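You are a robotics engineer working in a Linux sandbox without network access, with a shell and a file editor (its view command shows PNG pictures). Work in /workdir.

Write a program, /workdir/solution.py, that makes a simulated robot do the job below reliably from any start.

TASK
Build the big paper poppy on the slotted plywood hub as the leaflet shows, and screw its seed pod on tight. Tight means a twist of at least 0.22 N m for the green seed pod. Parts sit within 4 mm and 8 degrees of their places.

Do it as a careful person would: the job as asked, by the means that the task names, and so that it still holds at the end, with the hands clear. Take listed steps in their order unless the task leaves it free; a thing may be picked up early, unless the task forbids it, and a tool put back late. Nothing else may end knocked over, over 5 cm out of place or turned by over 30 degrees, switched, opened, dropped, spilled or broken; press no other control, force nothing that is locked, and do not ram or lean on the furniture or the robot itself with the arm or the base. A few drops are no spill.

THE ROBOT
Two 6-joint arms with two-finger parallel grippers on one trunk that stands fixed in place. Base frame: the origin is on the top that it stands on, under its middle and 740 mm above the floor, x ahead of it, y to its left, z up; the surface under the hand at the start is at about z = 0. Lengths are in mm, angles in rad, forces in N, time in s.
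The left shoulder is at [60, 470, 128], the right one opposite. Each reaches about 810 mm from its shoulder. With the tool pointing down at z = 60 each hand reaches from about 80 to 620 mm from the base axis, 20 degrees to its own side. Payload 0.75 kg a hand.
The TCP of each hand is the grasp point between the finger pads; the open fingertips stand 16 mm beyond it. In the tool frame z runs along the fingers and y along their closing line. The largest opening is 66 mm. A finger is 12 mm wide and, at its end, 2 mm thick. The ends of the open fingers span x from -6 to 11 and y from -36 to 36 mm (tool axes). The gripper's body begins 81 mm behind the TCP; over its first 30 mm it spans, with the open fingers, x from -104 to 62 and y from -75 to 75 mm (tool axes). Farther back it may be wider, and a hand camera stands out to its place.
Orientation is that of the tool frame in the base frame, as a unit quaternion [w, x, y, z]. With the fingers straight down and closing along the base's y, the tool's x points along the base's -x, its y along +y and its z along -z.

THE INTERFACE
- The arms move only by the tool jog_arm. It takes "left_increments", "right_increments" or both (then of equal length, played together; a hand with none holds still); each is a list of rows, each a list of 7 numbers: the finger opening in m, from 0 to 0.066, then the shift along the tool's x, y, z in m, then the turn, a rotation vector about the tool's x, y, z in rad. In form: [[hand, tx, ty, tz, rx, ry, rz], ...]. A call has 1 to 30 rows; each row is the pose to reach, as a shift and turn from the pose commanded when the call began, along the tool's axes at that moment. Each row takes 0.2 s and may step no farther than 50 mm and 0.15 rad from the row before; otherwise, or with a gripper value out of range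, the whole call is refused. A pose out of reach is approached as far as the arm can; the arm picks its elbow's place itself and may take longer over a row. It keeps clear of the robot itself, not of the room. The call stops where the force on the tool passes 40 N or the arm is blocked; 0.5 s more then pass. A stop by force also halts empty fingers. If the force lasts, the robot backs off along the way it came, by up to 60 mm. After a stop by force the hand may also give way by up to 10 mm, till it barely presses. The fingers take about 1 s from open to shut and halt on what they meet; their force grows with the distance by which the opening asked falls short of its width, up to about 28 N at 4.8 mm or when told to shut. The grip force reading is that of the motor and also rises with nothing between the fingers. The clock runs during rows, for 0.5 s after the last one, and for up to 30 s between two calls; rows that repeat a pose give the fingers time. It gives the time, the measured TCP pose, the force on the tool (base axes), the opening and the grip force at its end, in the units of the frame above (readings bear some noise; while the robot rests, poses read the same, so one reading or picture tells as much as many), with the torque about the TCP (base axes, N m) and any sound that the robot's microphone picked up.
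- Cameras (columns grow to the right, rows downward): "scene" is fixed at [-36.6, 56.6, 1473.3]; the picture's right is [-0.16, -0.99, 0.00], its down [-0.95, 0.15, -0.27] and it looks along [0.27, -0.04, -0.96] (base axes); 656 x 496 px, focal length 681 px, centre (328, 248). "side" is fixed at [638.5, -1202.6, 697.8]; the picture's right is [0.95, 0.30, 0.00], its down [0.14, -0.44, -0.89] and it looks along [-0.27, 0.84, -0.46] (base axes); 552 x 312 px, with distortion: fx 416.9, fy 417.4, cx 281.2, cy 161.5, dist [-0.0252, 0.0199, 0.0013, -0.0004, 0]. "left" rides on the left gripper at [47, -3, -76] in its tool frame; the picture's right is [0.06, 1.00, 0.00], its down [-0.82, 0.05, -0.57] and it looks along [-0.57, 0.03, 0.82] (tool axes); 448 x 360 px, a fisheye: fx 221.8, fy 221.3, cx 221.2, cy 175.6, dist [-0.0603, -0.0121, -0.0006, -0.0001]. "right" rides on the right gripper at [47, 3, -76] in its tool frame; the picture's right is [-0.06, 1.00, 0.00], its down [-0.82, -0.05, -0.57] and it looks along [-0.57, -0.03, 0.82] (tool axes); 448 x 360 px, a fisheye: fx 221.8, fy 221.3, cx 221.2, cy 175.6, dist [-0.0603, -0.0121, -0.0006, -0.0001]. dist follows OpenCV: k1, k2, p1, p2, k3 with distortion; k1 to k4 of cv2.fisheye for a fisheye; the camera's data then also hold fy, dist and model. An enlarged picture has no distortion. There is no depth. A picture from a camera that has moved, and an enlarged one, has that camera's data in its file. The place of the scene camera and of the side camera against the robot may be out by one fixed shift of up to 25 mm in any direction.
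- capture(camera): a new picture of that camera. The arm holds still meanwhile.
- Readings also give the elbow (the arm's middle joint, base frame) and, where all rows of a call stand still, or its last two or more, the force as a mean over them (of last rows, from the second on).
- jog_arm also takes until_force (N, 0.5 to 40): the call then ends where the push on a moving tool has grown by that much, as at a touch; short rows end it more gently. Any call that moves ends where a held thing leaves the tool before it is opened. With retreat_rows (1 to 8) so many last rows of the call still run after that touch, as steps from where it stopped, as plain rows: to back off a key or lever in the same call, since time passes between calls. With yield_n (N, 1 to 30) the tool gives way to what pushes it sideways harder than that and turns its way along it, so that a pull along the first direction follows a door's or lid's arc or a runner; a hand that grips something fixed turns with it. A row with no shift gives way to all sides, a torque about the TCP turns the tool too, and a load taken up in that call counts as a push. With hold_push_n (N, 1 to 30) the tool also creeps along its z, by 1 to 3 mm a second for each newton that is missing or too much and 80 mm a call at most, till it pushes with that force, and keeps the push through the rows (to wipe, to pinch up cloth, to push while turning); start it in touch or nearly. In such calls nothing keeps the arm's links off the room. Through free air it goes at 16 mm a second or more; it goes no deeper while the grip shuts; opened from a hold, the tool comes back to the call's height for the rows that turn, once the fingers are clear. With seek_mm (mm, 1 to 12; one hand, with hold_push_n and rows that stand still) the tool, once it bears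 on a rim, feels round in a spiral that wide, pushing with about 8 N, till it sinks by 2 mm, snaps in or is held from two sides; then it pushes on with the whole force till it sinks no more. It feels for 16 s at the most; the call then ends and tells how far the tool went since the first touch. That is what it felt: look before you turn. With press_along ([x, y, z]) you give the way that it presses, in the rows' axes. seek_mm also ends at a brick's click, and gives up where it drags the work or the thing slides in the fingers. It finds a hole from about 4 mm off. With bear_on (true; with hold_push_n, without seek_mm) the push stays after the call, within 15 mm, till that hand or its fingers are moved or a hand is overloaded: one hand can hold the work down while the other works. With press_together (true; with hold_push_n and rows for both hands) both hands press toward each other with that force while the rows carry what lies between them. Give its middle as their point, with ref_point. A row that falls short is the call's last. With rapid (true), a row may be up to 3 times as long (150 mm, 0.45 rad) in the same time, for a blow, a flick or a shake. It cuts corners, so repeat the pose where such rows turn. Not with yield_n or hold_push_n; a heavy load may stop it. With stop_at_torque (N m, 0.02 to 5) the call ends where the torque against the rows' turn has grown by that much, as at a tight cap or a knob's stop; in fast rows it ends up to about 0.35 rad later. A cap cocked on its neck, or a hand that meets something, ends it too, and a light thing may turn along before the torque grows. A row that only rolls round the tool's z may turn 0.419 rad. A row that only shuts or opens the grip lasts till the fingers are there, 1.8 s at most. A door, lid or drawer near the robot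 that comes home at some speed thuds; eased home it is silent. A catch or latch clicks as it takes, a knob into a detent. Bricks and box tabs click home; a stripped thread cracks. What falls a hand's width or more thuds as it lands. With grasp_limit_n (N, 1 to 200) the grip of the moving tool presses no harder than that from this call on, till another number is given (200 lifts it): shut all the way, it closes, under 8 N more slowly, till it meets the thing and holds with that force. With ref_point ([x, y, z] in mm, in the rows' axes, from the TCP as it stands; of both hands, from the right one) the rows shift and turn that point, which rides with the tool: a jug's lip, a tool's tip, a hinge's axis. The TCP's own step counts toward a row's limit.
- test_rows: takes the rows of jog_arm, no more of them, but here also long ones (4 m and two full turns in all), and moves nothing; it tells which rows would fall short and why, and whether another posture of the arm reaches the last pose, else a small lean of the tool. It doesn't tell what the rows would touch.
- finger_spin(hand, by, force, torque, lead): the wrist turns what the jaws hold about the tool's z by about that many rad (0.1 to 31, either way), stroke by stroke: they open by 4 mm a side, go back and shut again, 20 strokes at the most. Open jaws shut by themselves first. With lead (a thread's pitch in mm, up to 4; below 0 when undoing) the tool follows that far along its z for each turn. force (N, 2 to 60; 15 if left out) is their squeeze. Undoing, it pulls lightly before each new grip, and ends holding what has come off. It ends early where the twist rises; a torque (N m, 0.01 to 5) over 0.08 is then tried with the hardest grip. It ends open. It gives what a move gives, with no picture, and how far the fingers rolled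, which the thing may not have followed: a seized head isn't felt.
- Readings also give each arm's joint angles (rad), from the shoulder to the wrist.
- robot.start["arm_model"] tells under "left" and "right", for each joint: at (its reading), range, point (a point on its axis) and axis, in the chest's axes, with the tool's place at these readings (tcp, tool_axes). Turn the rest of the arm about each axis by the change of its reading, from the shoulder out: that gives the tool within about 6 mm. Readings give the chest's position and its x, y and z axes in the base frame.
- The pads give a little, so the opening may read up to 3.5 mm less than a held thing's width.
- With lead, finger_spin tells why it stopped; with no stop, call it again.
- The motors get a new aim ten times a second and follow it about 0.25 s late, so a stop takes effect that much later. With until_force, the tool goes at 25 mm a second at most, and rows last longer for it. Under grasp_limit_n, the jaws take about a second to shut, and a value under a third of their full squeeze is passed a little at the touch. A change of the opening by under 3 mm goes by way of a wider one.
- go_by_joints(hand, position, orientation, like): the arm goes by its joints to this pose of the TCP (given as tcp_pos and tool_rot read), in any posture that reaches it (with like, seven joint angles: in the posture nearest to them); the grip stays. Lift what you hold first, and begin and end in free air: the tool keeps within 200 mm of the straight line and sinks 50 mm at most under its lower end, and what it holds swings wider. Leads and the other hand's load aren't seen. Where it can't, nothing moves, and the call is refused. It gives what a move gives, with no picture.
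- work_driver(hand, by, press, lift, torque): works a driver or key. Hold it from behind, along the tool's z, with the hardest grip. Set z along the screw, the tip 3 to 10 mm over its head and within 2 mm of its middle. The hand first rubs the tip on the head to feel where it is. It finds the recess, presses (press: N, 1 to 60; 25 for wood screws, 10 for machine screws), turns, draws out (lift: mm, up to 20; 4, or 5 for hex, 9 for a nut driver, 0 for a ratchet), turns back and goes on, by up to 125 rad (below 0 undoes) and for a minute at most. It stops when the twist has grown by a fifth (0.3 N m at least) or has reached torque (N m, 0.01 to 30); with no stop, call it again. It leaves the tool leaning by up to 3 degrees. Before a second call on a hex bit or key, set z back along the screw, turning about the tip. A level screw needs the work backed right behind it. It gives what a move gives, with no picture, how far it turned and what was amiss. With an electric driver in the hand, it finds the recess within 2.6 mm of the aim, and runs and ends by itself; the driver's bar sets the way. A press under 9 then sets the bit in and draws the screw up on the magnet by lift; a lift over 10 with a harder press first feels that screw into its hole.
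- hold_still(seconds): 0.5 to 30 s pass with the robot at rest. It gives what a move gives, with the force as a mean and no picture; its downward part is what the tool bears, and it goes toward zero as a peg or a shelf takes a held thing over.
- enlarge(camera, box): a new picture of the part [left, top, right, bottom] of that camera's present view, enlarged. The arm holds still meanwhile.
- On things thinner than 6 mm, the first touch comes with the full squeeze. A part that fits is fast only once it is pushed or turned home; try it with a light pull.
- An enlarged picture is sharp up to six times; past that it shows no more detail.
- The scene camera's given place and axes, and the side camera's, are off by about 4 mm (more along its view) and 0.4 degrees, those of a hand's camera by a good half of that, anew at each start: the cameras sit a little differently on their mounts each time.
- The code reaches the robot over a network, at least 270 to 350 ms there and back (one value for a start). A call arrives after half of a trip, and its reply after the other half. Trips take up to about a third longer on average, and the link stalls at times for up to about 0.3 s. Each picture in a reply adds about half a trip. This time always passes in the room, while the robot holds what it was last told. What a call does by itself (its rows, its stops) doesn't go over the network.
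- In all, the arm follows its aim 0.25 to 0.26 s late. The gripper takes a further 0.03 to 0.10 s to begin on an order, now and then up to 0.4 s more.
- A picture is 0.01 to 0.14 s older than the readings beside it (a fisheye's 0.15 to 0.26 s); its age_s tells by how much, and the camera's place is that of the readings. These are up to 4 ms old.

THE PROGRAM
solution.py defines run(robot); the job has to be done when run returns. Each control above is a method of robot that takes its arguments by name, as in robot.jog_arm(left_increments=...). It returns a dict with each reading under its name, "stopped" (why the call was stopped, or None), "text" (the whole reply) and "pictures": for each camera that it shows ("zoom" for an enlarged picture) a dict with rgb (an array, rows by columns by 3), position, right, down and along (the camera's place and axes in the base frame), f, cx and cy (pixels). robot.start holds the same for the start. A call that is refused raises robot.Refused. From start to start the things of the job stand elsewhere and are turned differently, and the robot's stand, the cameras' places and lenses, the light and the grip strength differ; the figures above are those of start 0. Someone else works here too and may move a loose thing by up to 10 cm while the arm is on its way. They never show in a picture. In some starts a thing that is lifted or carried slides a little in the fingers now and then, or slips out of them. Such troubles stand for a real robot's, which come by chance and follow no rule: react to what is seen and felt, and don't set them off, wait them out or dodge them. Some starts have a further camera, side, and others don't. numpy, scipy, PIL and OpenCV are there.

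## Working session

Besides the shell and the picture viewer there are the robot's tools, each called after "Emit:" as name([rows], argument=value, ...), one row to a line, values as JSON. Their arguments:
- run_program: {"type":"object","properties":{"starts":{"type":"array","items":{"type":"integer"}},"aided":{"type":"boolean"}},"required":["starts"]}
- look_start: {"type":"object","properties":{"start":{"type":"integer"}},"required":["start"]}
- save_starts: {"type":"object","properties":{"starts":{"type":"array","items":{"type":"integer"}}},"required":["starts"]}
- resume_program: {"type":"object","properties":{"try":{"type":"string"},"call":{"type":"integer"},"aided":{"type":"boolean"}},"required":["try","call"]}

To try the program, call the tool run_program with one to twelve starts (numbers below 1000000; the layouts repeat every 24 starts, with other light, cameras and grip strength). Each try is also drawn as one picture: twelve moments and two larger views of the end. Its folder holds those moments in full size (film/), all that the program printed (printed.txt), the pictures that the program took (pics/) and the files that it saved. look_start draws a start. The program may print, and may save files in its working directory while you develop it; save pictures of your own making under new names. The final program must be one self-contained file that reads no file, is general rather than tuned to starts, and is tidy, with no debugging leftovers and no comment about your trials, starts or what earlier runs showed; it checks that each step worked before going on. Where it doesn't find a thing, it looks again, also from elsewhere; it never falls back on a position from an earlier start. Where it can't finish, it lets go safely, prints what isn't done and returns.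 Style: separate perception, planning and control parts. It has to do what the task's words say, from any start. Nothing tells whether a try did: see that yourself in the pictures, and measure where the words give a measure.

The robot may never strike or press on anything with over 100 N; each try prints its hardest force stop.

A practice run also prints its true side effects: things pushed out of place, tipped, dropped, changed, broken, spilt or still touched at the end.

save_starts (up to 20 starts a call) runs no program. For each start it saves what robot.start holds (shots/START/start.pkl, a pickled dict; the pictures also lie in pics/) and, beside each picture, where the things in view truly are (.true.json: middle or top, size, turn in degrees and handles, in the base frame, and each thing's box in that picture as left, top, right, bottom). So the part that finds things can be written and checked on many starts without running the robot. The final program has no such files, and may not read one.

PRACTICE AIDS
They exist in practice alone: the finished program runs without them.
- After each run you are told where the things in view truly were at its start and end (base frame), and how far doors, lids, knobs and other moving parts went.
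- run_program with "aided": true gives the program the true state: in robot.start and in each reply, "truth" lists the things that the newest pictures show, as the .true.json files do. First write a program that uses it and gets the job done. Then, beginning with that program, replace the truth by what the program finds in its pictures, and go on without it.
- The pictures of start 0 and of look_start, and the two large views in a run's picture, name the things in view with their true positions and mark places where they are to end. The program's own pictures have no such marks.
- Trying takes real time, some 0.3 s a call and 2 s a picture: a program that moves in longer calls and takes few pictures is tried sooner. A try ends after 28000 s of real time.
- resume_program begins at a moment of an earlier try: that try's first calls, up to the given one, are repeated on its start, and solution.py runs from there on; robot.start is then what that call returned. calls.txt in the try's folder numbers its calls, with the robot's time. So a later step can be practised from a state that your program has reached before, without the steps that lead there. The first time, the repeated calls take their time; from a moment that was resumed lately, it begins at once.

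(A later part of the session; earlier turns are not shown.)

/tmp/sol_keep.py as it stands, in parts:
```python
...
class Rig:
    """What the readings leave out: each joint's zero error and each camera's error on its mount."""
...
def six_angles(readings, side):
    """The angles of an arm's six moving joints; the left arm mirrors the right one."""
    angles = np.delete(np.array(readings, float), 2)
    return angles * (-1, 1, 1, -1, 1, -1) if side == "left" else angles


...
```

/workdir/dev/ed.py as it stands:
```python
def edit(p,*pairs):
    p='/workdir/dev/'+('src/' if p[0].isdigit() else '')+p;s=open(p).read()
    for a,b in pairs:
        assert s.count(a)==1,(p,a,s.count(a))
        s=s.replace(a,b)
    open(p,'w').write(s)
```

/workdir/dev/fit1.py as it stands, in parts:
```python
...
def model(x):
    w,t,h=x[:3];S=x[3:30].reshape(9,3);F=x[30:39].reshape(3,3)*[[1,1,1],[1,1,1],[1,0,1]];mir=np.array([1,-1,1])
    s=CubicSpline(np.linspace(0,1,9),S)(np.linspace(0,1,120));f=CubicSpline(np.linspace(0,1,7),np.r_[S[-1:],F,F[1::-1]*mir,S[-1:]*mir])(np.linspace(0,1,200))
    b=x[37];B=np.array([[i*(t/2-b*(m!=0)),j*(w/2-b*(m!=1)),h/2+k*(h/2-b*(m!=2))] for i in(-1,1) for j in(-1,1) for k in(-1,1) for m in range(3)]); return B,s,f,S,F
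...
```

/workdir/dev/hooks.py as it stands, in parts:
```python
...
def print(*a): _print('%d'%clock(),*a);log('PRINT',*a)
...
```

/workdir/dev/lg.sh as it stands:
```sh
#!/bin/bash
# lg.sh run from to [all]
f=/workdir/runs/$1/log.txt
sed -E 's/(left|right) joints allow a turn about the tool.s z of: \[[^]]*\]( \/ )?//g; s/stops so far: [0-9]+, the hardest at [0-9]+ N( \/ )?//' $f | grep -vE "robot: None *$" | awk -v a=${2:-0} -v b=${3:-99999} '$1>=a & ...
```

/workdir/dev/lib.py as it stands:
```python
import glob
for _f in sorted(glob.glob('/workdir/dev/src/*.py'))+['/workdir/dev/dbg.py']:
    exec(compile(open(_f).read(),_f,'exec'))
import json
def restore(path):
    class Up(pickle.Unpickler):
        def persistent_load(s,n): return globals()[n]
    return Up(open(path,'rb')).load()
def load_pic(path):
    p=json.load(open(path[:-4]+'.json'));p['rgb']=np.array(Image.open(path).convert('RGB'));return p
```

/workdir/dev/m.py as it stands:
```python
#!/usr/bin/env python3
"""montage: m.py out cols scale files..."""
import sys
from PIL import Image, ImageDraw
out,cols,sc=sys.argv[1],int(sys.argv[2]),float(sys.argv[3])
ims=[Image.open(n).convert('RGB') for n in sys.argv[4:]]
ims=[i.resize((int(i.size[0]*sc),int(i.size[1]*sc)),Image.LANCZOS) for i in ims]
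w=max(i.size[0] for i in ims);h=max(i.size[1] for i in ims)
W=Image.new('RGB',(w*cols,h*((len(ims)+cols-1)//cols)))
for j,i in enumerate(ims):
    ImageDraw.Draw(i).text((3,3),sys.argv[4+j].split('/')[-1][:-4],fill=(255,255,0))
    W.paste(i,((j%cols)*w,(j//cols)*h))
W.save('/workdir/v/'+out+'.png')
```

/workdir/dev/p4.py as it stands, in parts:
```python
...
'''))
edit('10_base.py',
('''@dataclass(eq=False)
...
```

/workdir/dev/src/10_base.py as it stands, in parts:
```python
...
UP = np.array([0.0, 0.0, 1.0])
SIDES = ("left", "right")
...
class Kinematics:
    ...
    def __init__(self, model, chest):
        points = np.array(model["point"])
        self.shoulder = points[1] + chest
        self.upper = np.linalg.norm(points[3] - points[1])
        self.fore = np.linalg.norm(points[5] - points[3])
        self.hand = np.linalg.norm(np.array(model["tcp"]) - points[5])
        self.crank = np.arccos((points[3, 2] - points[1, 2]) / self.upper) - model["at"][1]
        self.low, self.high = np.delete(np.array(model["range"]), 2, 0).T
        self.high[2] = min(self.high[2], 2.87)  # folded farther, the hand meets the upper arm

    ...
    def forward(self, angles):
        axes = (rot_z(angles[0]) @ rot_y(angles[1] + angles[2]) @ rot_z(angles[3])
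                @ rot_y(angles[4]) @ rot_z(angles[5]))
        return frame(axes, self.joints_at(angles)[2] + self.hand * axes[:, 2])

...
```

```bash
cd /workdir/dev; cat src/26_rig.py; ./lg.sh 031_start16 0 590 | grep -E "CAL|PLAN|offset|robot|PRINT" | head -40; ./lg.sh 035_start16 985 1480 | grep -E "PLAN|offset|robot|PRINT|confirm" | cut -c1-150 | awk '!s[$2$3$4$5]++' | tail -42
```

```text
class Rig:
    """What the readings leave out: each joint's zero error and each camera's error on its mount."""

    JOINT_DOUBT = np.array([1.5, 1.0, 1.0, 3.0, 2.0, 4.0]) * DEG
    MOUNT_DOUBT = np.array([0.25 * DEG] * 3 + [2.2, 2.2, 4.0])
    SIGHT_DOUBT = np.array([0.15 * DEG] * 3 + [0.4] * 3)

    def __init__(self, start):
        chest = np.array(start["chest position"], float)
        self.arms = {side: Kinematics(start["arm_model"][side], chest) for side in SIDES}
        tools = {side: self.arms[side].forward(six_angles(start["arm_model"][side]["at"], side)) for side in SIDES}
        self.mounts = {side: inverse(tools[side]) @ camera_pose(start["pictures"][side]) for side in SIDES}
        self.joint_errors = {side: np.zeros(6) for side in SIDES}
        self.mount_errors = {side: np.zeros(6) for side in SIDES}
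        self.scene_shift = np.zeros(3)
        self.gains = {camera: white_balance(picture) for camera, picture in start["pictures"].items()}
        self.sightings, self.fingertips = [], {}
        for side in SIDES:
            self.sight_fingertips(side, start["pictures"][side], start[side + "_opening"])

    def sight_fingertips(self, side, picture, opening):
        """Find a camera's error on its mount from where the fingertips are in its picture."""
        view = View(picture, self.mounts[side], self.gains[side])
        fit = align(view, fingertip_outline(opening), np.eye(4), [0.2 * DEG] * 3 + [4, 3, 5], (8, 6, 4, 3, 2, 1, 0.5, 0.5))
        if fit.share > 0.8:
            self.fingertips[side] = inverse(view.pose) @ fit.pose
            self.mount_errors[side] = difference(self.mounts[side], inverse(self.fingertips[side]))

    def read_angles(self, side, reply):
        """An arm's joint readings, trimmed by the reading of the TCP, which is the finer one."""
        angles, forward = six_angles(reply[side + "_joint angles"], side), self.arms[side].forward
        here = forward(angles)[:3, 3]
        rates = np.array([forward(angles + step)[:3, 3] - here for step in np.eye(6) / 1000]).T * 1000
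        return angles + rates.T @ np.linalg.solve(rates @ rates.T + 150 ** 2 * np.eye(3), reply[side + "_tcp_pos"] - here)

    def tool(self, side, angles):
        """Where the tool truly is when the joints read these angles."""
        return self.arms[side].forward(angles + self.joint_errors[side])

    def angles_for(self, side, pose):
        """What the joints read when the tool is truly at this pose."""
        return self.arms[side].backward(pose) - self.joint_errors[side]

    def mount(self, side):
        return self.mounts[side] @ nudge(self.mount_errors[side])

    def view(self, camera, picture):
        if camera not in SIDES:
            return View(picture, shift(*self.scene_shift) @ camera_pose(picture), self.gains[camera])
        angles = self.arms[camera].backward(camera_pose(picture) @ inverse(self.mounts[camera]))
        return View(picture, self.tool(camera, angles) @ self.mount(camera), self.gains[camera], angles, self.tool(camera, angles))

    def add_sighting(self, side, view, fit):
        doubt = np.sqrt(4 * np.diag(np.linalg.inv(fit.firmness)) + self.SIGHT_DOUBT ** 2)
        self.sightings.append((side, view.angles, inverse(view.pose) @ fit.pose, doubt))

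    def calibrate(self, hub):
        """Fit the errors so that all sightings show one hub that lies flat on the table.

        Gives its pose, and the worst misfit as a multiple of what is to be expected.
        """
        def adopt(values):
            for side, block_of_values in zip(SIDES, values[:24].reshape(2, 12)):
                self.joint_errors[side] = block_of_values[:6] * self.JOINT_DOUBT
                self.mount_errors[side] = block_of_values[6:] * self.MOUNT_DOUBT
            return frame(rot_z(heading(hub) + values[26] * DEG), (*(hub[:2, 3] + values[24:26]), 0))

        def misfit(values):
            pose = adopt(values)
            return np.concatenate([values[:24], values[24:] / 50] + [
                difference(pose, self.tool(side, angles) @ self.mount(side) @ seen) / doubt
                for side, angles, seen, doubt in self.sightings] + [
                carry(self.mount(side) @ seen, (PAD_X, 0, FINGER_TIP)) / 0.7 - np.divide((PAD_X, 0, FINGER_TIP), 0.7)
                for side, seen in self.fingertips.items()])
        result = least_squares(misfit, np.zeros(27), loss="soft_l1", f_scale=2.5, max_nfev=30)
        return adopt(result.x), np.abs(result.fun).max()


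def six_angles(readings, side):
    """The angles of an arm's six moving joints; the left arm mirrors the right one."""
    angles = np.delete(np.array(readings, float), 2)
    return angles * (-1, 1, 1, -1, 1, -1) if side == "left" else angles
  44 CAL [154.6 112.0 0.0 | yaw 2.6 tilt 0.0] 7.39 [-0.1, -0.3, 0.4, 3.0, -3.1, -1.3] [-0.0, -0.0, 0.0, 0.0, 0.0, 0.0] T[141.0 108.0 0.0 | yaw 1.0 tilt 0.0]
  84 CAL [147.0 107.7 0.0 | yaw 1.5 tilt 0.0] 7.52 [-1.3, 0.2, -0.1, 3.0, -3.1, -1.4] [1.1, 0.7, -0.3, -3.6, -2.1, -1.8] T[141.0 108.0 0.0 | yaw 1.0 tilt 0.0]
 160 PLAN left pod [316.0 106.2 0.0 | yaw 0.0 tilt 0.0]->None [19.3 147.7 0.0 | yaw 0.0 tilt 0.0] cost 0.2 lean 0
 167 PLAN left pod [314.1 106.3 -0.8 | yaw -0.0 tilt 0.0]->None [19.3 147.7 0.0 | yaw 0.0 tilt 0.0] cost 0.2 lean 0
 206 PLAN right ring [145.7 -44.1 0.0 | yaw 0.0 tilt 0.0]->None [482.8 -88.6 0.0 | yaw 0.0 tilt 0.0] cost 0.3 lean 0
 217 PLAN right ring [144.5 -40.6 2.2 | yaw -0.0 tilt 0.0]->None [482.8 -88.6 0.0 | yaw 0.0 tilt 0.0] cost 0.3 lean 0
 256 PLAN left hub [147.0 107.7 0.0 | yaw 1.5 tilt 0.0]->None [234.7 47.1 0.0 | yaw 46.5 tilt 0.0] cost 0.1 lean 0
 263 PLAN left hub [147.6 107.5 -0.4 | yaw 1.3 tilt 0.0]->None [234.7 47.1 0.0 | yaw 46.5 tilt 0.0] cost 0.1 lean 0
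 295 PLAN left large [495.3 279.3 2.2 | yaw 165.0 tilt 22.0]->6 [272.4 11.3 4.0 | yaw -43.5 tilt 0.0] cost 0.8 lean 4
 306 PLAN left large [492.8 270.9 3.2 | yaw 159.5 tilt 22.7]->6 [272.4 11.3 4.0 | yaw -43.5 tilt 0.0] cost 0.6 lean 4
 337   offset [18.4  0.3 39.1] kin [13.5  1.6 38.6]
 343   offset [25.   1.1 52.1] kin [19.4  1.4 50.9]
 348   offset [ 5.6 -0.8 20.1] kin [ 0.6 -0.6 19.3]
 359   offset [ 4.5  0.4 20.2] kin [-0.7  0.4 19.3]
 364   offset [ 5.7 -0.1 21.2] kin [ 0.5 -0.  20.1]
 367    robot: stopped in row 3 (left hand): it sank and bears again, or is held from two sides; the commanded pose is now the measured one the left tool went since the first touch: [-8.5, 0.1, -15.0]
 399 PLAN left large [414.0 437.0 12.0 | yaw 90.0 tilt 5.0]->6 [273.1 14.4 2.7 | yaw -39.7 tilt 0.0] cost 0.4 lean 4
 404 PLAN left large [418.5 435.6 14.4 | yaw 90.2 tilt 6.9]->6 [273.1 14.4 2.7 | yaw -39.7 tilt 0.0] cost 0.3 lean 12
 420   offset [19.6 -0.3 34.9] kin [15.7  0.8 34.5]
 430   offset [24.1  1.5 51. ] kin [18.6  2.6 50.5]
 442   offset [ 5.2 -1.1 23.4] kin [-0.4  0.2 21.5]
 445   offset [ 5.2 -1.1 22.3] kin [-0.4  0.  20.3]
 456   offset [ 5.9 -1.2 21.7] kin [ 0.3  0.3 19.4]
 510 PLAN left large [204.6 547.7 2.2 | yaw 81.0 tilt 22.0]->6 [267.0 18.5 3.1 | yaw -41.0 tilt 0.0] cost 0.5 lean 4
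 514 PLAN left large [205.2 548.7 0.6 | yaw 79.9 tilt 21.6]->6 [267.0 18.5 3.1 | yaw -41.0 tilt 0.0] cost 0.4 lean 4
 533   offset [16.8 -1.6 29.9] kin [12.6 -0.6 30.3]
 536   offset [23.4 -2.  55.6] kin [18.4 -1.3 53.7]
 543   offset [ 4.1 -1.4 20.8] kin [-0.4 -0.2 20.1]
 546   offset [ 4.9 -1.1 19.9] kin [ 0.3  0.2 19.2]
 549   offset [ 4.7 -0.9 22.2] kin [ 0.3  0.1 21.5]
 552    robot: stopped in row 3 (left hand): it sank and bears again, or is held from two sides; the commanded pose is now the measured one the left tool went since the first touch: [-1.7, 4.8, -14.9]
1009   offset [ 0.4 -0.9 20.1] kin [-0.4  0.5 20.3]
1020   offset [-0.5 -0.4 20.5] kin [-1.   0.8 20.3]
1031   confirm 4 (-2.2 1.1 0.1 deg, 0.17 -0.33 1.86 mm) T[186.2 18.0 6.2 | yaw -130.0 tilt 5.0]
1052 PLAN right small [184.4 -139.9 3.9 | yaw -168.0 tilt 41.0]->3 [197.4 54.0 3.5 | yaw -175.1 tilt 0.0] cost 0.6 lean 12
1069 PLAN right small [183.0 -143.8 3.5 | yaw -167.3 tilt 40.9]->3 [197.4 54.0 3.5 | yaw -175.1 tilt 0.0] cost 0.6 lean 12
1091   offset [25.1 -2.4 32.2] kin [24.  -1.7 33.2]
1104   offset [ 1.2 -1.1 20.5] kin [ 0.3  0.2 20.4]
1109   offset [ 1.  -1.6 20.4] kin [-0.1 -0.4 20.6]
1115   offset [ 0.8 -0.9 20.5] kin [-0.4  0.4 20.4]
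1125   confirm 3 (1.2 -0.1 -0.2 deg, 0.35 0.19 1.21 mm) T[191.0 56.0 6.4 | yaw -175.0 tilt 5.0]
1138 PLAN left small [489.4 20.1 3.9 | yaw 96.0 tilt 41.0]->5 [226.5 28.7 3.4 | yaw -85.3 tilt 0.0] cost 0.6 lean 12
1146 PLAN left small [484.8 22.2 2.1 | yaw 94.8 tilt 40.5]->5 [226.5 28.7 3.4 | yaw -85.3 tilt 0.0] cost 0.6 lean 12
1167   offset [18.2  0.2 40.2] kin [13.6  2.5 39.4]
1173   offset [21.6 -0.3 54.6] kin [17.   0.2 53.4]
1183   offset [ 5.3 -0.7 21. ] kin [ 0.4 -0.5 20.2]
1189   offset [ 4.4 -0.4 21.4] kin [-0.1  0.1 20. ]
1200   offset [ 4.4 -1.1 20.7] kin [-0.1 -0.7 19.3]
1202    robot: stopped in row 3 (left hand): it sank and bears again, or is held from two sides; the commanded pose is now the measured one the left t
1220   confirm 7 (-0.9 -0.3 0.1 deg, 0.43 0.05 0.77 mm) T[239.8 65.5 5.6 | yaw 7.0 tilt 4.0]
1229 PLAN right small [431.5 -293.7 3.9 | yaw -3.0 tilt 41.0]->1 [215.7 87.4 2.6 | yaw 97.1 tilt 0.0] cost 0.6 lean 12
1235 PLAN right small [429.7 -286.0 1.3 | yaw -5.2 tilt 40.8]->1 [215.7 87.4 2.6 | yaw 97.1 tilt 0.0] cost 0.6 lean 12
1251   offset [20.8  5.  34.8] kin [19.6  4.9 33.7]
1265   offset [ 0.2  0.4 20.7] kin [-0.9 -0.2 20.7]
1275   confirm 1 (0.5 -0.3 0.4 deg, 0.30 0.21 0.90 mm) T[209.5 89.8 5.6 | yaw 97.0 tilt 4.0]
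1286 PLAN right small [116.3 -351.3 3.9 | yaw 15.0 tilt 41.0]->5 [222.4 33.6 3.5 | yaw -82.9 tilt 0.0] cost 3.2 lean 4
1292 PLAN right small [117.7 -342.6 5.0 | yaw 12.2 tilt 40.9]->5 [222.4 33.6 3.5 | yaw -82.9 tilt 0.0] cost 2.2 lean 12
1310   offset [21.1 -3.8 29.5] kin [22.  -3.5 29.5]
1322   offset [-0.3 -0.6 18.6] kin [-0.3  0.4 18.3]
1333   confirm 5 (-0.3 0.1 -0.3 deg, 0.48 -0.15 0.27 mm) T[215.5 36.2 5.6 | yaw -83.0 tilt 4.0]
1343 PLAN right ring [482.8 -88.6 0.0 | yaw 0.0 tilt 0.0]->ring [218.1 62.4 37.6 | yaw -128.0 tilt 0.0] cost 0.0 lean 0
1355 PLAN right ring [483.6 -85.8 0.6 | yaw -0.0 tilt 0.0]->ring [218.1 62.4 37.6 | yaw -128.0 tilt 0.0] cost 0.0 lean 0
1379   offset [-2.8 -2.3 46.1] kin [-2.  -1.9 45.1]
1392   offset [-0.2  0.3 24.7] kin [ 0.5  0.8 24.6]
1401   confirm ring (0.1 -0.7 -0.0 deg, -0.50 -0.36 1.18 mm) T[212.0 64.0 39.0 | yaw -20.0 tilt 0.0]
1412 PLAN left pod [19.3 147.7 0.0 | yaw 0.0 tilt 0.0]->pod [218.4 63.3 49.7 | yaw -128.0 tilt 0.0] cost 0.0 lean 0
1419 PLAN left pod [24.8 148.2 -0.9 | yaw -0.0 tilt 0.0]->pod [218.4 63.3 49.7 | yaw -128.0 tilt 0.0] cost 0.0 lean 0
1436   offset [-0.2 -1.7 32. ] kin [-5.5  0.3 31.6]
1440   offset [ 4.7 -2.  15.6] kin [-0.5  0.  15.1]
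1443   offset [ 5.2 -2.  14.5] kin [-0.2 -0.3 13.8]
1455   offset [ 5.4 -1.9 14.7] kin [ 0.   0.1 14. ]
1461   confirm pod None T[178.0 38.0 37.0 | yaw -160.0 tilt 0.0]
1472 PRINT Setback: the seed pod doesn't sit right.
```

```bash
cd /workdir/dev; cat > a_m.py <<'E'
exec(open('/workdir/dev/lib.py').read())
for n in range(24):
    st=pickle.load(open(f'/workdir/shots/{n}/start.pkl','rb'));r=Rig(st);out=[]
    for s in SIDES:
        a=six_angles(st['arm_model'][s]['at'],s);k=r.arms[s];f=k.forward(a)
        a2=six_angles(st[s+'_joint angles'],s)
        out.append('%s d%s da%.3f m%s %.1f %.1f %.1f %.3f'%(s[0],(f[:3,3]-st[s+'_tcp_pos']).round(1),abs(a-a2).max(),r.mounts[s][:3,3].round(1),k.upper,k.fore,k.hand,k.crank))
    print(n,*out)
st=pickle.load(open(f'/workdir/shots/16/start.pkl','rb'))
print(st['arm_model']['left'],st['left_joint angles'],st['left_tcp_pos'],st['chest position'],st['chest axes'])
E
python3 a_m.py
```

```text
0 l d[ 0.   0.1 -0. ] da0.001 m[ 46.8  -3.5 -74.4] 305.9 300.0 199.8 0.196 r d[ 0.1 -0.  -0.2] da0.001 m[ 47.8   2.  -75.6] 305.9 300.0 199.7 0.196
1 l d[-0.1 -0.1 -0.2] da0.001 m[ 46.9  -2.6 -74.4] 305.9 300.0 199.8 0.196 r d[ 0.  -0.1 -0.1] da0.001 m[ 46.4   2.7 -75.7] 305.9 299.9 199.7 0.196
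2 l d[0.1 0.3 0. ] da0.001 m[ 46.5  -3.2 -73.8] 305.9 300.0 199.7 0.196 r d[-0.  -0.   0.1] da0.001 m[ 48.1   2.7 -75.5] 305.8 300.1 199.7 0.196
3 l d[-0.2  0.1  0.1] da0.001 m[ 46.6  -2.7 -74.2] 305.9 300.0 199.7 0.196 r d[-0.   0.1 -0.1] da0.001 m[ 46.2   2.1 -75.7] 305.9 300.0 199.7 0.196
4 l d[ 0.   0.1 -0.3] da0.001 m[ 47.4  -3.  -74.8] 305.9 300.0 199.7 0.196 r d[-0.2  0.2 -0.3] da0.000 m[ 46.5   3.4 -75.8] 305.9 300.0 199.7 0.196
5 l d[-0.3  0.3  0.1] da0.001 m[ 47.3  -3.4 -74.3] 305.9 300.0 199.7 0.196 r d[0.1 0.2 0.3] da0.001 m[ 47.4   3.1 -75.5] 305.9 300.0 199.7 0.196
6 l d[-0.3  0.3 -0.1] da0.001 m[ 46.9  -3.2 -74.6] 305.9 300.0 199.7 0.196 r d[-0.1  0.1 -0. ] da0.001 m[ 47.8   2.3 -75.6] 305.9 300.0 199.7 0.196
7 l d[ 0.1  0.  -0.3] da0.001 m[ 47.3  -2.7 -74.6] 305.9 300.0 199.8 0.196 r d[ 0.   0.1 -0.2] da0.001 m[ 46.7   3.5 -75.9] 305.9 299.9 199.7 0.196
8 l d[-0.2  0.1  0.1] da0.001 m[ 47.1  -2.5 -74.5] 305.9 299.9 199.7 0.196 r d[-0.2  0.   0. ] da0.001 m[ 46.3   3.2 -75.8] 305.9 300.0 199.8 0.196
9 l d[-0.3  0.1 -0.1] da0.001 m[ 46.6  -3.2 -74.4] 305.9 300.0 199.8 0.196 r d[-0.   0.2 -0.2] da0.001 m[ 47.5   2.2 -75.9] 305.8 300.0 199.7 0.196
10 l d[ 0.   0.  -0.2] da0.001 m[ 46.9  -3.1 -74.7] 305.9 300.0 199.7 0.196 r d[ 0.1 -0.1 -0.2] da0.001 m[ 47.9   2.9 -75.7] 305.9 300.0 199.8 0.196
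11 l d[-0.3  0.  -0.3] da0.001 m[ 47.2  -2.9 -74.8] 305.9 300.1 199.7 0.196 r d[-0.2  0.   0.1] da0.001 m[ 46.7   3.3 -75.6] 305.9 300.0 199.7 0.196
12 l d[-0.3  0.1  0.1] da0.001 m[ 46.7  -3.2 -74.6] 305.9 300.0 199.7 0.196 r d[-0.2  0.2  0. ] da0.001 m[ 47.4   2.2 -75.2] 305.9 300.0 199.7 0.196
13 l d[-0.   0.2 -0.1] da0.001 m[ 47.3  -3.2 -74.5] 305.9 300.1 199.8 0.196 r d[0.4 0.1 0. ] da0.001 m[ 47.8   3.4 -75.9] 305.8 300.1 199.7 0.196
14 l d[-0.1  0.2  0. ] da0.001 m[ 47.3  -2.7 -74.4] 305.9 300.0 199.7 0.196 r d[ 0.  -0.  -0.1] da0.001 m[ 47.1   3.6 -75.6] 305.9 300.0 199.7 0.196
15 l d[-0.2  0.1  0.1] da0.001 m[ 47.1  -2.7 -74.3] 305.9 300.1 199.7 0.196 r d[-0.2 -0.1 -0.1] da0.001 m[ 46.5   3.5 -75.8] 305.9 300.0 199.8 0.196
16 l d[ 4.9 -1.4 -0. ] da0.001 m[ 53.5  -1.8 -73.3] 305.9 299.9 199.7 0.213 r d[0.1 0.3 0.2] da0.001 m[ 47.5   3.2 -75.5] 305.9 300.0 199.8 0.196
17 l d[-0.2  0.  -0.1] da0.001 m[ 46.8  -2.5 -74.2] 305.9 300.0 199.7 0.196 r d[-0.1 -0.   0. ] da0.001 m[ 46.4   2.4 -75.7] 305.9 300.0 199.8 0.196
18 l d[0.1 0.3 0.2] da0.001 m[ 46.7  -2.7 -74.9] 305.8 300.1 199.8 0.196 r d[-0.1  0.3  0.1] da0.001 m[ 46.4   2.1 -75.4] 305.9 300.0 199.7 0.196
19 l d[-0.1  0.1  0.1] da0.001 m[ 46.7  -2.7 -74.5] 305.9 299.9 199.7 0.196 r d[-0.1 -0.1  0.1] da0.001 m[ 46.6   2.3 -75.4] 305.9 300.0 199.8 0.196
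20 l d[-0.   0.2 -0.1] da0.001 m[ 46.7  -3.3 -74.6] 305.9 300.0 199.7 0.196 r d[-0.   0.  -0.1] da0.001 m[ 47.4   2.2 -75.7] 305.9 300.0 199.7 0.196
21 l d[-0.1  0.   0.3] da0.001 m[ 47.3  -2.9 -74.5] 305.9 300.0 199.7 0.196 r d[-0.1  0.1  0.1] da0.001 m[ 47.5   3.9 -75.7] 305.9 300.0 199.8 0.196
22 l d[-0.2  0.   0. ] da0.001 m[ 47.2  -2.9 -74.5] 305.9 300.0 199.8 0.196 r d[-0.1  0.1 -0.1] da0.001 m[ 47.4   3.6 -75.8] 305.9 300.0 199.7 0.196
23 l d[-0.2  0.  -0.1] da0.001 m[ 46.6  -2.9 -74.9] 305.9 300.0 199.7 0.196 r d[ 0.   0.1 -0.1] da0.001 m[ 46.9   2.4 -75.5] 305.9 300.0 199.8 0.196
{'at': [0.28449, -0.20455, 0.0, 1.71269, -0.00087, 1.65161, 0.28135], 'range': [[-3.05433, 3.05433], [-1.81514, 1.22173], [0.0, 0.0], [0.03491, 3.10669], [-3.05433, 3.05433], [-1.8326, 2.19911], [-3.05433, 3.05433]], 'point': [[60.0, 470.0, -48.0], [60.0, 470.0, 0.0], [60.0, 470.0, 0.0], [57.5, 470.7, 305.9], [249.1, 414.7, 318.4], [344.8, 386.7, 324.7], [343.0, 387.3, 219.9]], 'axis': [[0.0, 0.0, -1.0], [0.2806, 0.9598, 0.0], [0.0, 0.0, 0.0], [0.2806, 0.9598, 0.0], [-0.9579, 0.2801, -0.0626], [0.2806, 0.9598, 0.0008], [0.0173, -0.0059, 0.9998]], 'slides': [False, False, False, False, False, False, False], 'tcp': [341.5, 387.9, 125.0], 'tool_axes': [[-0.9999, 0.0021, 0.0165], [0.0022, 1.0, 0.0059], [-0.0165, 0.0059, -0.9998]]} [0.284, -0.204, 0.0, 1.712, 0.0, 1.651, 0.281] [341.6, 388.0, 253.1] [0.1, 0.2, 128.1] [[1.0, -0.0002, 0.0], [0.0002, 1.0, 0.0], [0.0, 0.0, 1.0]]
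```

```bash
cd /workdir/dev; python3 - <<'E'
from ed import edit
edit('10_base.py',('''        self.crank = np.arccos((points[3, 2] - points[1, 2]) / self.upper) - model["at"][1]
''','''        upper_arm, outward = points[3] - points[1], np.cross(model["axis"][1], UP)
        self.crank = np.arctan2(upper_arm @ outward, upper_arm[2]) - model["at"][1]
'''))
E
python3 a_m.py | head -24 | awk '{print $1,$0}' | grep -oE "^[0-9]+|0\.[0-9]{3}( r|$)" | tr '\n' ' '; ./lg.sh 035_start16 1440 1780 all | cut -c1-170 | head -50; ls ../runs/035_start16 | tail -50 | tr '\n' ' '
```

```text
0 0.196 r 0.196 1 0.196 r 0.196 2 0.196 r 0.196 3 0.196 r 0.196 4 0.196 r 0.196 5 0.196 r 0.196 6 0.196 r 0.196 7 0.196 r 0.196 8 0.196 r 0.196 9 0.196 r 0.196 10 0.196 r 0.196 11 0.196 r 0.196 12 0.196 r 0.196 13 0.196 r 0.196 14 0.196 r 0.196 15 0.196 r 0.196 16 0.196 r 0.196 17 0.196 r 0.196 18 0.196 r 0.196 19 0.196 r 0.196 20 0.196 r 0.196 21 0.196 r 0.196 22 0.196 r 0.196 23 0.196 r 0.196 1440   close_in [0.2, 0.4, 0.5]
1440     f138_sight_flower sh0.84/108 [217.9 63.7 -1.1 | yaw 52.0 tilt 0.1] d (-0.0 -0.1 -0.0 deg, -0.11 0.12 -0.64 mm)
1440   offset [ 4.7 -2.  15.6] kin [-0.5  0.  15.1]
1443   close_in [0.1, 0.0, -0.1]
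1443     f139_sight_flower sh0.87/117 [218.1 63.4 -1.0 | yaw 52.0 tilt 0.1] d (-0.1 -0.1 0.0 deg, -0.16 -0.29 0.06 mm)
1443   offset [ 5.2 -2.  14.5] kin [-0.2 -0.3 13.8]
1455   close_in [-0.3, -0.6, -0.3] [-0.2, 0.8, -3.0] [-0.6, -0.3, 2.0] [0.5, -0.5, 0.9] [-0.1, 0.1, 0.1]
1455     f140_sight_flower sh0.86/116 [217.9 63.6 -0.9 | yaw 52.1 tilt 0.2] d (-0.0 -0.2 0.0 deg, 0.06 0.28 0.09 mm)
1455   offset [ 5.4 -1.9 14.7] kin [ 0.   0.1 14. ]
1457   sink [1.3 0.8 7.8] [-2.2  1.2 11.1]
1457   let go [1.3 0.8 7.8] [-2.2  1.2 11.1]
1461     f141_sight_flower sh0.76/140 [218.1 63.5 -0.7 | yaw 52.1 tilt 0.1] d (0.0 -0.1 0.0 deg, 0.04 -0.20 0.21 mm)
1461     f142_sight_fitted sh0.08/6 [218.0 63.5 60.3 | yaw 52.1 tilt 0.0] d (0.0 -0.0 0.0 deg, -0.07 -0.03 2.75 mm)
1461   confirm pod None T[178.0 38.0 37.0 | yaw -160.0 tilt 0.0]
1463     f143_sight_flower sh0.67/117 [218.3 63.6 -0.2 | yaw 52.2 tilt 0.1] d (-0.0 -0.1 0.1 deg, 0.23 -0.19 0.55 mm)
1463     f144_sight_fitted sh0.12/9 [218.9 63.6 56.2 | yaw 52.2 tilt 0.2] d (0.2 0.1 -0.0 deg, 0.31 -0.40 -1.93 mm)
1463   confirm pod None T[178.0 38.0 37.0 | yaw -160.0 tilt 0.0]
1467     f145_sight_flower sh0.73/124 [219.2 63.5 -0.1 | yaw 52.0 tilt 0.2] d (-0.2 -0.1 -0.2 deg, 0.44 -0.74 0.10 mm)
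1467     f146_sight_fitted sh0.14/10 [219.0 63.8 70.6 | yaw 52.0 tilt 0.2] d (-0.2 0.0 -0.0 deg, 0.08 0.37 12.41 mm)
1467   confirm pod None T[178.0 38.0 37.0 | yaw -160.0 tilt 0.0]
1472     f147_sight_flower sh0.69/123 [217.8 63.1 -0.8 | yaw 52.4 tilt 0.1] d (0.1 -0.0 0.4 deg, -1.13 0.86 -0.74 mm)
1472     f148_sight_fitted sh0.12/9 [217.4 63.1 58.9 | yaw 52.4 tilt 0.2] d (-0.1 -0.2 0.0 deg, -0.30 0.30 1.44 mm)
1472   confirm pod None T[178.0 38.0 37.0 | yaw -160.0 tilt 0.0]
1472 PRINT Setback: the seed pod doesn't sit right.
1472 STEP call 802 fitted ['0', '1', '2', '3', '4', '5', '6', '7', 'ring']
1480 SURVEY 18 missing ['pod'] hub [217.8 63.1 -0.8 | yaw 52.4 tilt 0.0]
1488 SURVEY 19 missing ['pod'] hub [217.8 63.1 -0.8 | yaw 52.4 tilt 0.0]
1502 SURVEY 20 missing ['pod'] hub [217.8 63.1 -0.8 | yaw 52.4 tilt 0.0]
1516 SURVEY 21 missing ['pod'] hub [217.8 63.1 -0.8 | yaw 52.4 tilt 0.0]
1530 SURVEY 22 missing ['pod'] hub [217.8 63.1 -0.8 | yaw 52.4 tilt 0.0]
1543 SURVEY 23 missing ['pod'] hub [217.8 63.1 -0.8 | yaw 52.4 tilt 0.0]
1552 SURVEY 24 missing ['pod'] hub [217.8 63.1 -0.8 | yaw 52.4 tilt 0.0]
1563 SURVEY 25 missing ['pod'] hub [217.8 63.1 -0.8 | yaw 52.4 tilt 0.0]
1576 SURVEY 26 missing ['pod'] hub [217.8 63.1 -0.8 | yaw 52.4 tilt 0.0]
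1586 SURVEY 27 missing ['pod'] hub [217.8 63.1 -0.8 | yaw 52.4 tilt 0.0]
1594 SURVEY 28 missing ['pod'] hub [217.8 63.1 -0.8 | yaw 52.4 tilt 0.0]
1606 SURVEY 29 missing ['pod'] hub [217.8 63.1 -0.8 | yaw 52.4 tilt 0.0]
1622 SURVEY 30 missing ['pod'] hub [217.8 63.1 -0.8 | yaw 52.4 tilt 0.0]
1622 PLAN None
1622 PRINT Setback: no arm can get on from here.
1622 STEP call 856 fitted ['0', '1', '2', '3', '4', '5', '6', '7', 'ring']
1630 SURVEY 31 missing ['pod'] hub [217.8 63.1 -0.8 | yaw 52.4 tilt 0.0]
1637 SURVEY 32 missing ['pod'] hub [217.8 63.1 -0.8 | yaw 52.4 tilt 0.0]
1652 SURVEY 33 missing ['pod'] hub [217.8 63.1 -0.8 | yaw 52.4 tilt 0.0]
1666 SURVEY 34 missing ['pod'] hub [217.8 63.1 -0.8 | yaw 52.4 tilt 0.0]
1680 SURVEY 35 missing ['pod'] hub [217.8 63.1 -0.8 | yaw 52.4 tilt 0.0]
1693 SURVEY 36 missing ['pod'] hub [217.8 63.1 -0.8 | yaw 52.4 tilt 0.0]
1702 SURVEY 37 missing ['pod'] hub [217.8 63.1 -0.8 | yaw 52.4 tilt 0.0]
1714 SURVEY 38 missing ['pod'] hub [217.8 63.1 -0.8 | yaw 52.4 tilt 0.0]
1726 SURVEY 39 missing ['pod'] hub [217.8 63.1 -0.8 | yaw 52.4 tilt 0.0]
s71.png s72.png s73.png s74.png s75.png s76.png s77.png s78.png s79.png s80.png s81.png s82.png s83.png s84.png s85.png s86.png s87.png s88.png s89.png s90.png s91.png s92.png s93.png s94.png s95.png s96.png s97.png s98.png s99.png solution.py state0308.pkl state0328.pkl state0346.pkl state0436.pkl state0499.pkl state0554.pkl state0606.pkl state0657.pkl state0690.pkl state0726.pkl state0761.pkl state0802.pkl state0856.pkl state0911.pkl state0966.pkl state1021.pkl state1076.pkl state1131.pkl state1186.pkl state1241.pkl 
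```

```bash
cd /workdir/dev; R=../runs/035_start16; python3 m.py out 3 1.2 $R/f142_* $R/f146_* $R/f148_*; cat src/29_sight.py; sed -n 1,222p src/24_search.py
```

```text
LEVEL = 0.002  # how far a thing that lies flat may seem to be tilted, in rad


def refine(view, outline, pose, doubt, reach):
    """Fit an outline that is already within reach mm of its edges."""
    reaches = [step for step in (8, 6, 4, 3, 2, 1.4, 1, 0.7, 0.5) if step <= reach] + [0.5]
    return align(view, outline, pose, doubt, reaches)


def fit_petal(view, kind, guesses, doubt):
    """A petal's full pose from rough ones: first by its colours alone, then by its edges."""
    flat = plain(view)
    rough = max((align(flat, OUTLINES[kind], guess, doubt, (14, 11, 8, 6, 4, 3, 2, 2)) for guess in guesses), key=lambda fit: fit.count)
    return refine(view, OUTLINES[kind], rough.pose, np.multiply(doubt, 0.5), 2)


def fit_supported(view, kind, pose):
    """A petal's pose, given a rough one and that it rests on the table, in a socket or in a slot."""
    axes = np.kron(np.eye(2), pose[:3, :3])

    def prior(level, turn, sideways):
        return axes.T @ np.diag(1 / np.square([level, level, turn, sideways, sideways, 2.0])) @ axes
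    outline = resting_outline(kind, pose)
    rough = align(plain(view), outline, pose, prior(0.01, 0.15, 10), (14, 11, 8, 6, 4, 3, 2, 2))
    return refine(view, outline, rough.pose, prior(0.025, 0.05, 4), 3)


def sight_flower(view, world, reach, doubt):
    """The hub's pose, within reach mm of where it is thought to be, or None."""
    pose, figure = world.hub.pose, flower_figure(world.fitted)
    if reach > 6:
        chart = world.off_boards(world.unexplained(Chart.around(view, pose[:3, 3], reach + 190, HUB_TOP), world.hub))
        match = chart.search(figure, [pose @ turn for turn in headings((0, 0, 0), 24, 6)], reach, (-3, -1.5, 0, 1.5, 3))
        pose, reach = match.pose, 4
    fit = refine(view, flower_outline(world.fitted), pose, doubt, reach)
    return fit if fit.share > 0.6 and fit.count > 25 else None


def sight_loose(view, world, part):
    """A loose part's pose in a close view of the place where it is thought to be, or None."""
    chart = world.unexplained(Chart.around(view, part.pose[:3, 3], 230), part)
    if part.kind in BLADES:
        middle = BLADES[part.kind].middle
        found = [match.pose for kind, match in search_petals(chart) if kind == part.kind] or [part.pose]
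        pose = min(found, key=lambda pose: np.linalg.norm(carry(pose, middle) - carry(part.pose, middle)))
        guesses = [chart.match(FIGURES[part.kind], part.pose, 40).pose, pose]
        guesses += [pose @ shift(*middle) @ frame(rot_x(roll * DEG)) @ shift(*-middle) for roll in (-14, 14)]
        free = fit_petal(view, part.kind, guesses, (0.3, 0.3, 0.2, 15, 15, 15))
        fits = [fit_supported(view, part.kind, world.supported(part.kind, rough)) for rough in (pose, free.pose)]
        fit = max(fits + [free], key=lambda fit: fit.share + fit.count / 400 - 0.04 * (fit is free))
    else:
        match = search_round(chart, part.kind, part.pose[:3, 3], 130)
        fit = refine(view, OUTLINES[part.kind], match.pose, (LEVEL, LEVEL, LEVEL, 5, 5, 5), 4) if match.score > 0.45 else None
    return fit if fit and fit.share > 0.55 else None


def sight_held(view, kind, grip, roughly):
    """The pose, in the tool's axes, of the part between the fingers, or None."""
    if kind not in BLADES:
        fit = refine(view, OUTLINES[kind], view.tool @ grip, (0.02, 0.02, LEVEL, 3, 3, 2), 4 if roughly else 2)
    elif roughly:
        pads = carry(inverse(grip), (PAD_X, 0, 10))
        lever = np.block([[np.eye(3), np.zeros((3, 3))], [np.cross(np.eye(3), pads).T, np.eye(3)]])
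        prior = lever.T @ np.diag(1 / np.square([0.04, 0.08, 0.04, 2.0, 1.0, 2.0])) @ lever
        fits = [refine(view, OUTLINES[kind], view.tool @ grip @ shift(*pads) @ frame(rot_y(swing * DEG)) @ shift(*-pads), prior, 4)
                for swing in (0, -9, 9, -18, 18, -30, 30, 45)]
        fit = max(fits, key=lambda fit: fit.share + fit.count / 200 + 0.1 * (fit is fits[0]))
    else:
        fit = refine(view, OUTLINES[kind], view.tool @ grip, (0.01, 0.015, 0.01, 1, 1, 1), 1.4)
    return inverse(view.tool) @ fit.pose if fit.share > 0.55 and fit.count > 15 else None


def sight_fitted(view, world, place, height=POD_TRAVEL):
    """The pose of the part in a place on the flower, or None; a pod is expected at some height above its seat."""
    kind, pose = RESTING[place]
    doubt = (0.03, 0.05, 0.02, 0.7, 0.7, 5) if kind in BLADES else (0.01, 0.01, LEVEL, 0.5, 0.5, 5)
    guess = world.hub.pose @ pose @ shift(z=height * (kind == "pod"))
    fit = refine(view, fitted_outline(place, world.fitted), guess, doubt, 3)
    return fit.pose if fit.share > (0.55 if kind in BLADES else 0.4) else None


def is_home(place, pose):
    """Whether a part at this pose in the hub's frame is fitted; the pod only has to stand on the stud."""
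    miss = difference(RESTING[place][1], pose)
    highest = POD_TRAVEL + 3 if place == "pod" else 3.0
    return np.linalg.norm(miss[:3]) < 3.5 * DEG and np.linalg.norm(miss[3:5]) < 2.5 and miss[5] < highest


def cover_part(view, kind, pose):
    for patch in FIGURES[kind]:
        view.cover(carry(pose, patch.points), patch.convex, 1.0 if patch.convex else 3.0)


def arm_hulls(kinematics, angles):
    """Convex clouds that take in an arm's foot, links and hand."""
    shoulder, elbow, wrist = kinematics.joints_at(angles)
    ball = np.r_[drum(42, -35, 35, 8), circle(55, 0, 8)]
    hand = carry(kinematics.forward(angles), np.concatenate([block(*box) for box in HAND_BOXES] + [finger_hull(WIDE_OPEN, 1), finger_hull(WIDE_OPEN, -1)]))
    return [drum(ARM_FOOT, 0, 20) + shoulder * (1, 1, 0), np.r_[ball + shoulder, ball + elbow], np.r_[ball + elbow, ball + wrist], hand]


# What a pixel shows ...
UNKNOWN, TABLE, PALE, CRIMSON, SCARLET, ORANGE, BLACK, LIME, BROWN = range(9)
# ... and how well that agrees with each shade that a part's figure is drawn in.
AGREEMENT = {name: np.array(row, np.float32) for name, row in {
    "large": (0, -1.5, -1.5, 1.0, 1.0, -0.3, 0, 0, 0),
    "small": (0, -1.5, -1.0, -0.3, 1.0, 1.0, 0, 0, 0),
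    "black": (0, -1.5, -1.5, -0.2, -0.2, -0.5, 1.0, -1.0, 0),
    "wood": (0, -1.5, 1.0, 0, 0, 0, 0, 0, 0),
    "slot": (0, -3.0, -4.0, 0, 0, 0, 4.0, 0, 4.0),
    "anthers": (0, -1.0, 0, -1.0, -1.0, -0.5, 0.2, 0.5, 1.0),
    "green": (0, -0.7, -0.3, -1.0, -1.0, -1.0, -0.3, 1.0, 0),
    "card": (0, -1.5, 0, 0, 0, 0, 0, 0, 0),
    "table": (0, 1.0, -0.5, 0, 0, 0, 0, 0, 0),
    "clear": (0, 1.0, 0.6, 0, 0, 0, -0.7, 0, 0),
    "halo": (0, 0.3, 0, -0.2, -0.2, -0.2, -0.2, -0.2, 0)}.items()}
SHADES = list(AGREEMENT)
TABLE_COLOUR = np.array([130.0, 168.0, 160.0])
PLAIN_COLOURS = np.float32([TABLE_COLOUR] * 3 + [(200, 40, 30)] * 3 + [(40, 40, 40), (150, 200, 90), TABLE_COLOUR])

Patch = namedtuple("Patch", "points shade convex")
Match = namedtuple("Match", "score pose clash")


def hue_saturation_value(rgb):
    hue, saturation, value = cv2.split(cv2.cvtColor(np.ascontiguousarray(rgb, np.float32) / 255, cv2.COLOR_RGB2HSV))
    return (hue + 60) % 360 - 60, saturation, value


def white_balance(picture):
    """The gains that give the table top its usual colour in a camera's pictures."""
    hue, saturation, value = hue_saturation_value(picture["rgb"])
    table = (hue > 125) & (hue < 215) & (saturation > 0.12) & (value > 0.2)
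    return (TABLE_COLOUR / np.median(picture["rgb"][table], 0) if table.sum() > 200 else np.ones(3)).astype(np.float32)


def classify(rgb, glare, spot=0):
    """The material at each pixel; warm patches up to spot pixels wide that are darker than all round are brown."""
    hue, saturation, value = hue_saturation_value(rgb)
    paper = (hue > -25) & (value > 0.3) & (((hue < 24) & (saturation > 0.45))
                                           | ((hue < 18) & (saturation > np.interp(hue, (8, 18), (0.22, 0.38))) & (value > 0.6))
                                           | ((hue < 45) & (saturation > 0.5) & (rgb[..., 0] > glare)))
    green = (hue > np.where(rgb[..., 0] < 0.7 * glare, 55, 66)) & (hue <= 125)
    warm = (hue > 20) & (hue < 66) & ~green & (saturation > 0.27)
    sunken = value < 0.8 * cv2.morphologyEx(value, cv2.MORPH_CLOSE, np.ones((spot, spot), np.uint8)) if spot else False
    rules = ((TABLE, (hue > 125) & (hue < 215) & (saturation > 0.11) & (value > 0.23)),
             (BROWN, warm & sunken & (value > 0.2)),
             (CRIMSON, paper & (hue < 5.5)), (SCARLET, paper & (hue < 9)), (ORANGE, paper),
             (LIME, green & (saturation > 0.15) & (value > 0.3)),
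             (BROWN, warm & (value > 0.26) & (value < 0.5)),
             (BLACK, value < np.where(saturation < 0.2, 0.5, 0.41)))
    return np.select([mask for _, mask in rules], [material for material, _ in rules], PALE).astype(np.uint8)


def plain(view):
    """The view in flat colours, without shadows or grain for an outline to catch on."""
    flat = copy.copy(view)
    flat.rgb = cv2.GaussianBlur(PLAIN_COLOURS[classify(view.rgb, view.glare)], (0, 0), 1.0)
    return flat


def petal_figure(kind):
    blade = BLADES[kind]
    return [Patch(blade.border, "black", False), Patch(blade.coloured, kind, False), Patch(PEG_CORNERS, "black", True)]


FIGURES = {"large": petal_figure("large"), "small": petal_figure("small"),
           "ring": [Patch(drum(RING_RADIUS, 0, 8), "anthers", True), Patch(circle(RING_CORE, RING_TOP), "black", True)],
           "pod": [Patch(np.concatenate([circle(*ring) for ring in POD_PROFILE]), "green", True)]}


def flower_figure(fitted):
    """The hub with what has been fitted to it."""
    figure = [Patch(drum(HUB_RADIUS, 0, HUB_TOP, 36), "wood", True)]
    figure += [Patch(carry(slot, rectangle(*SLOT_HALF, HUB_TOP - SLOT_FLOOR)), "slot", True) for slot in SLOTS]
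    figure += [Patch(drum(BOSS_RADIUS, HUB_TOP, BOSS_TOP), "wood", True)]
    return figure + [patch._replace(points=carry(pose, patch.points))
                     for place, (kind, pose) in RESTING.items() if place in fitted for patch in FIGURES[kind]]


def leaflet_face(top=LEAFLET_HEIGHT, half=LEAFLET_HALF):
    return np.array([(z * np.tan(LEAFLET_LEAN), y, z) for y, z in ((half, 0), (half, top), (-half, top), (-half, 0))])


class Chart:
    """A view redrawn as a map of the materials on a level plane; rows run along y and columns along x."""

    def __init__(self, view, low, high, height=10.0, pitch=2.0):
        self.eye, self.low, self.height, self.pitch = view.pose[:3, 3], np.array(low, float), height, pitch
        x, y = np.meshgrid(np.arange(low[0], high[0], pitch), np.arange(low[1], high[1], pitch))
        pixels = view.project(np.dstack([x, y, np.full_like(x, height, dtype=float)]))
        steep = np.hypot(x - self.eye[0], y - self.eye[1]) < 2 * (self.eye[2] - height)
        self.material = classify(view.colours(pixels), view.glare, int(28 / pitch)) * (view.shows(pixels) & steep)

    @classmethod
    def around(cls, view, point, radius, height=10.0):
        return cls(view, point[:2] - radius, point[:2] + radius, height)

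    def cells(self, points):
        """Where points in space appear on the chart."""
        rays = points - self.eye
        reach = (self.height - self.eye[2]) / np.minimum(rays[:, 2:], -20.0)
        return (self.eye[:2] + reach * rays[:, :2] - self.low) / self.pitch

    def point(self, cell, height):
        """The point at some height that appears in a cell."""
        ray = np.r_[self.low + np.multiply(cell, self.pitch), self.height] - self.eye
        return self.eye + ray * (height - self.eye[2]) / ray[2]

    def polygons(self, figure, pose):
        for patch in figure:
            corners = np.rint(self.cells(carry(pose, patch.points)) * 8).astype(np.int32)
            yield cv2.convexHull(corners)[:, 0] if patch.convex else corners

    def region(self, figure, pose, margin):
        mask = np.zeros_like(self.material)
        for polygon in self.polygons(figure, pose):
            cv2.fillPoly(mask, [polygon], 1, shift=3)
            cv2.polylines(mask, [polygon], True, 1, int(2 * margin / self.pitch), shift=3)
        return mask > 0

    def without(self, mask):
        """The chart with a region that is accounted for taken off."""
        rest = copy.copy(self)
        rest.material = self.material * ~mask
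        return rest

    def less(self, figure, pose, margin=5.0):
        return self.without(self.region(figure, pose, margin))

    def match(self, figure, pose, reach):
        """Shift a figure by up to reach mm to where it agrees best; a score of 1 is full agreement."""
        polygons = list(self.polygons(figure, pose))
        halo, play = int(8 / self.pitch), int(reach / self.pitch)
        corner = np.concatenate(polygons).min(0) // 8 - halo
        size = np.concatenate(polygons).max(0) // 8 + halo + 2 - corner
        drawing = np.full(size[::-1], 255, np.uint8)
        for polygon, patch in zip(polygons, figure):
            cv2.fillPoly(drawing, [(polygon - 8 * corner).astype(np.int32)], SHADES.index(patch.shade), shift=3)
        near = cv2.erode(drawing, cv2.getStructuringElement(cv2.MORPH_ELLIPSE, (2 * halo + 1,) * 2)) < 255
        drawing[near & (drawing == 255)] = SHADES.index("halo")
        window = cv2.warpAffine(self.material, np.c_[np.eye(2), play - corner], tuple(map(int, size + 2 * play)),
                                flags=cv2.INTER_NEAREST, borderValue=UNKNOWN)
        layers = [(AGREEMENT[SHADES[k]], (drawing == k).astype(np.float32)) for k in np.unique(drawing)[:-1]]
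        full = sum(weights.max() * mask.sum() for weights, mask in layers)
        scores = sum(cv2.matchTemplate(weights[window], mask, cv2.TM_CCORR) for weights, mask in layers)
        ramp = np.abs(np.arange(-play, play + 1)) * 1e-6 * full
        _, top, _, (column, row) = cv2.minMaxLoc(scores - ramp - ramp[:, None])
        under = window[row:row + size[1], column:column + size[0]]
        clash = -sum((np.minimum(weights, 0)[under] * mask).sum() for weights, mask in layers)
        nearness = (self.eye[2] - carry(pose, figure[0].points)[:, 2].mean()) / (self.eye[2] - self.height)
        return Match(top / full, shift(*(np.array([column, row]) - play) * self.pitch * nearness) @ pose, clash / full)

    def search(self, figure, poses, reach, turns=(0,)):
        """The best match among some poses, refined by small turns about the figure's middle."""
        best = max((self.match(figure, pose, reach) for pose in poses), key=lambda match: match.score)
        middle = shift(*carry(best.pose, figure[0].points.mean(0)))
        return max((self.match(figure, middle @ frame(rot_z(turn * DEG)) @ inverse(middle) @ best.pose, min(reach, 20 + reach / 10))
                    for turn in turns), key=lambda match: match.score)


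def headings(point, span, step):
    return [frame(rot_z(yaw * DEG), point) for yaw in np.arange(-span / 2, span / 2, step)]


def search_leaflet(chart):
    front = rectangle(40, LEAFLET_HALF + 50) + (-40, 0, 0)
    figure = [Patch(np.r_[front, leaflet_face(120, LEAFLET_HALF + 50)], "table", True), Patch(leaflet_face(160), "card", True)]
    return chart.search(figure, headings((550, 0, 0), 60, 5), 300, range(-3, 4))


def board_figure(half):
    return [Patch(rectangle(*half, BOARD_TOP), "wood", True)]


def search_boards(chart):
    """Both boards; either size is tried first, since petals may hide which is which."""
    tries = []
    for halves in (BOARD_HALVES, BOARD_HALVES[::-1]):
        rest, matches = chart, {}
        for half in halves:
            figure = [Patch(rectangle(half[0] + 15, half[1] + 15), "table", True)] + board_figure(half)
            matches[half] = rest.search(figure, headings((300, 0, 0), 180, 10), 600, range(-6, 7, 2))
            rest = rest.less(board_figure(half), matches[half].pose)
        tries.append(matches)
    best = max(tries, key=lambda matches: sum(match.score for match in matches.values()))
    return [Board(match.pose, half) for half, match in best.items() if match.score > 0.25]


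def search_round(chart, kind, point, reach):
    """The ring or the pod."""
    surround = Patch(circle((RING_RADIUS if kind == "ring" else POD_RADIUS) + 10, 8), "clear", True)
    return chart.search([surround] + FIGURES[kind], [shift(*point[:2])], reach)


def search_flower(chart, fitted, point, reach):
    alike = all((slot in fitted) == ((slot + 2) % 8 in fitted) for slot in range(8))
    return chart.search(flower_figure(fitted), headings((*point[:2], 0), 90 if alike else 360, 7.5), reach, (-4, -2, 0, 2, 4))


def search_petals(chart):
    """The kinds and matches of all petals on a chart, the plainest first."""
    found, tried = [], np.zeros_like(chart.material)
    for _ in range(16):
        paper = np.isin(chart.material, (CRIMSON, SCARLET, ORANGE)) & (tried == 0)
        _, depth, _, cell = cv2.minMaxLoc(cv2.distanceTransform(paper.astype(np.uint8), cv2.DIST_L2, 3))
        if depth * chart.pitch < 10:
            break
        matches = {}
        for kind, blade in BLADES.items():
            poses = [pose for yaw in np.arange(0, 360, 15) * DEG
                     for pose in (blade.lying(yaw), frame(rot_z(yaw) @ rot_y(SOCKET_PITCH), (0, 0, BOARD_TOP)))]
            middles = [carry(pose, blade.middle) for pose in poses]
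            poses = [shift(*(chart.point(cell, middle[2]) - middle)) @ pose for pose, middle in zip(poses, middles)]
            matches[kind] = chart.search(FIGURES[kind], poses, 44, (-9, -6, -3, 0, 3, 6, 9))
        kind = max(matches, key=lambda kind: matches[kind].score * np.ptp(BLADES[kind].border[:, 1]))
        if matches[kind].score > 0.3:
            found.append((kind, matches[kind]))
            chart = chart.less(FIGURES[kind], matches[kind].pose)
        cv2.circle(tried, cell, int(depth), 1, -1)
    return sorted(found, key=lambda item: -item[1].score)
```

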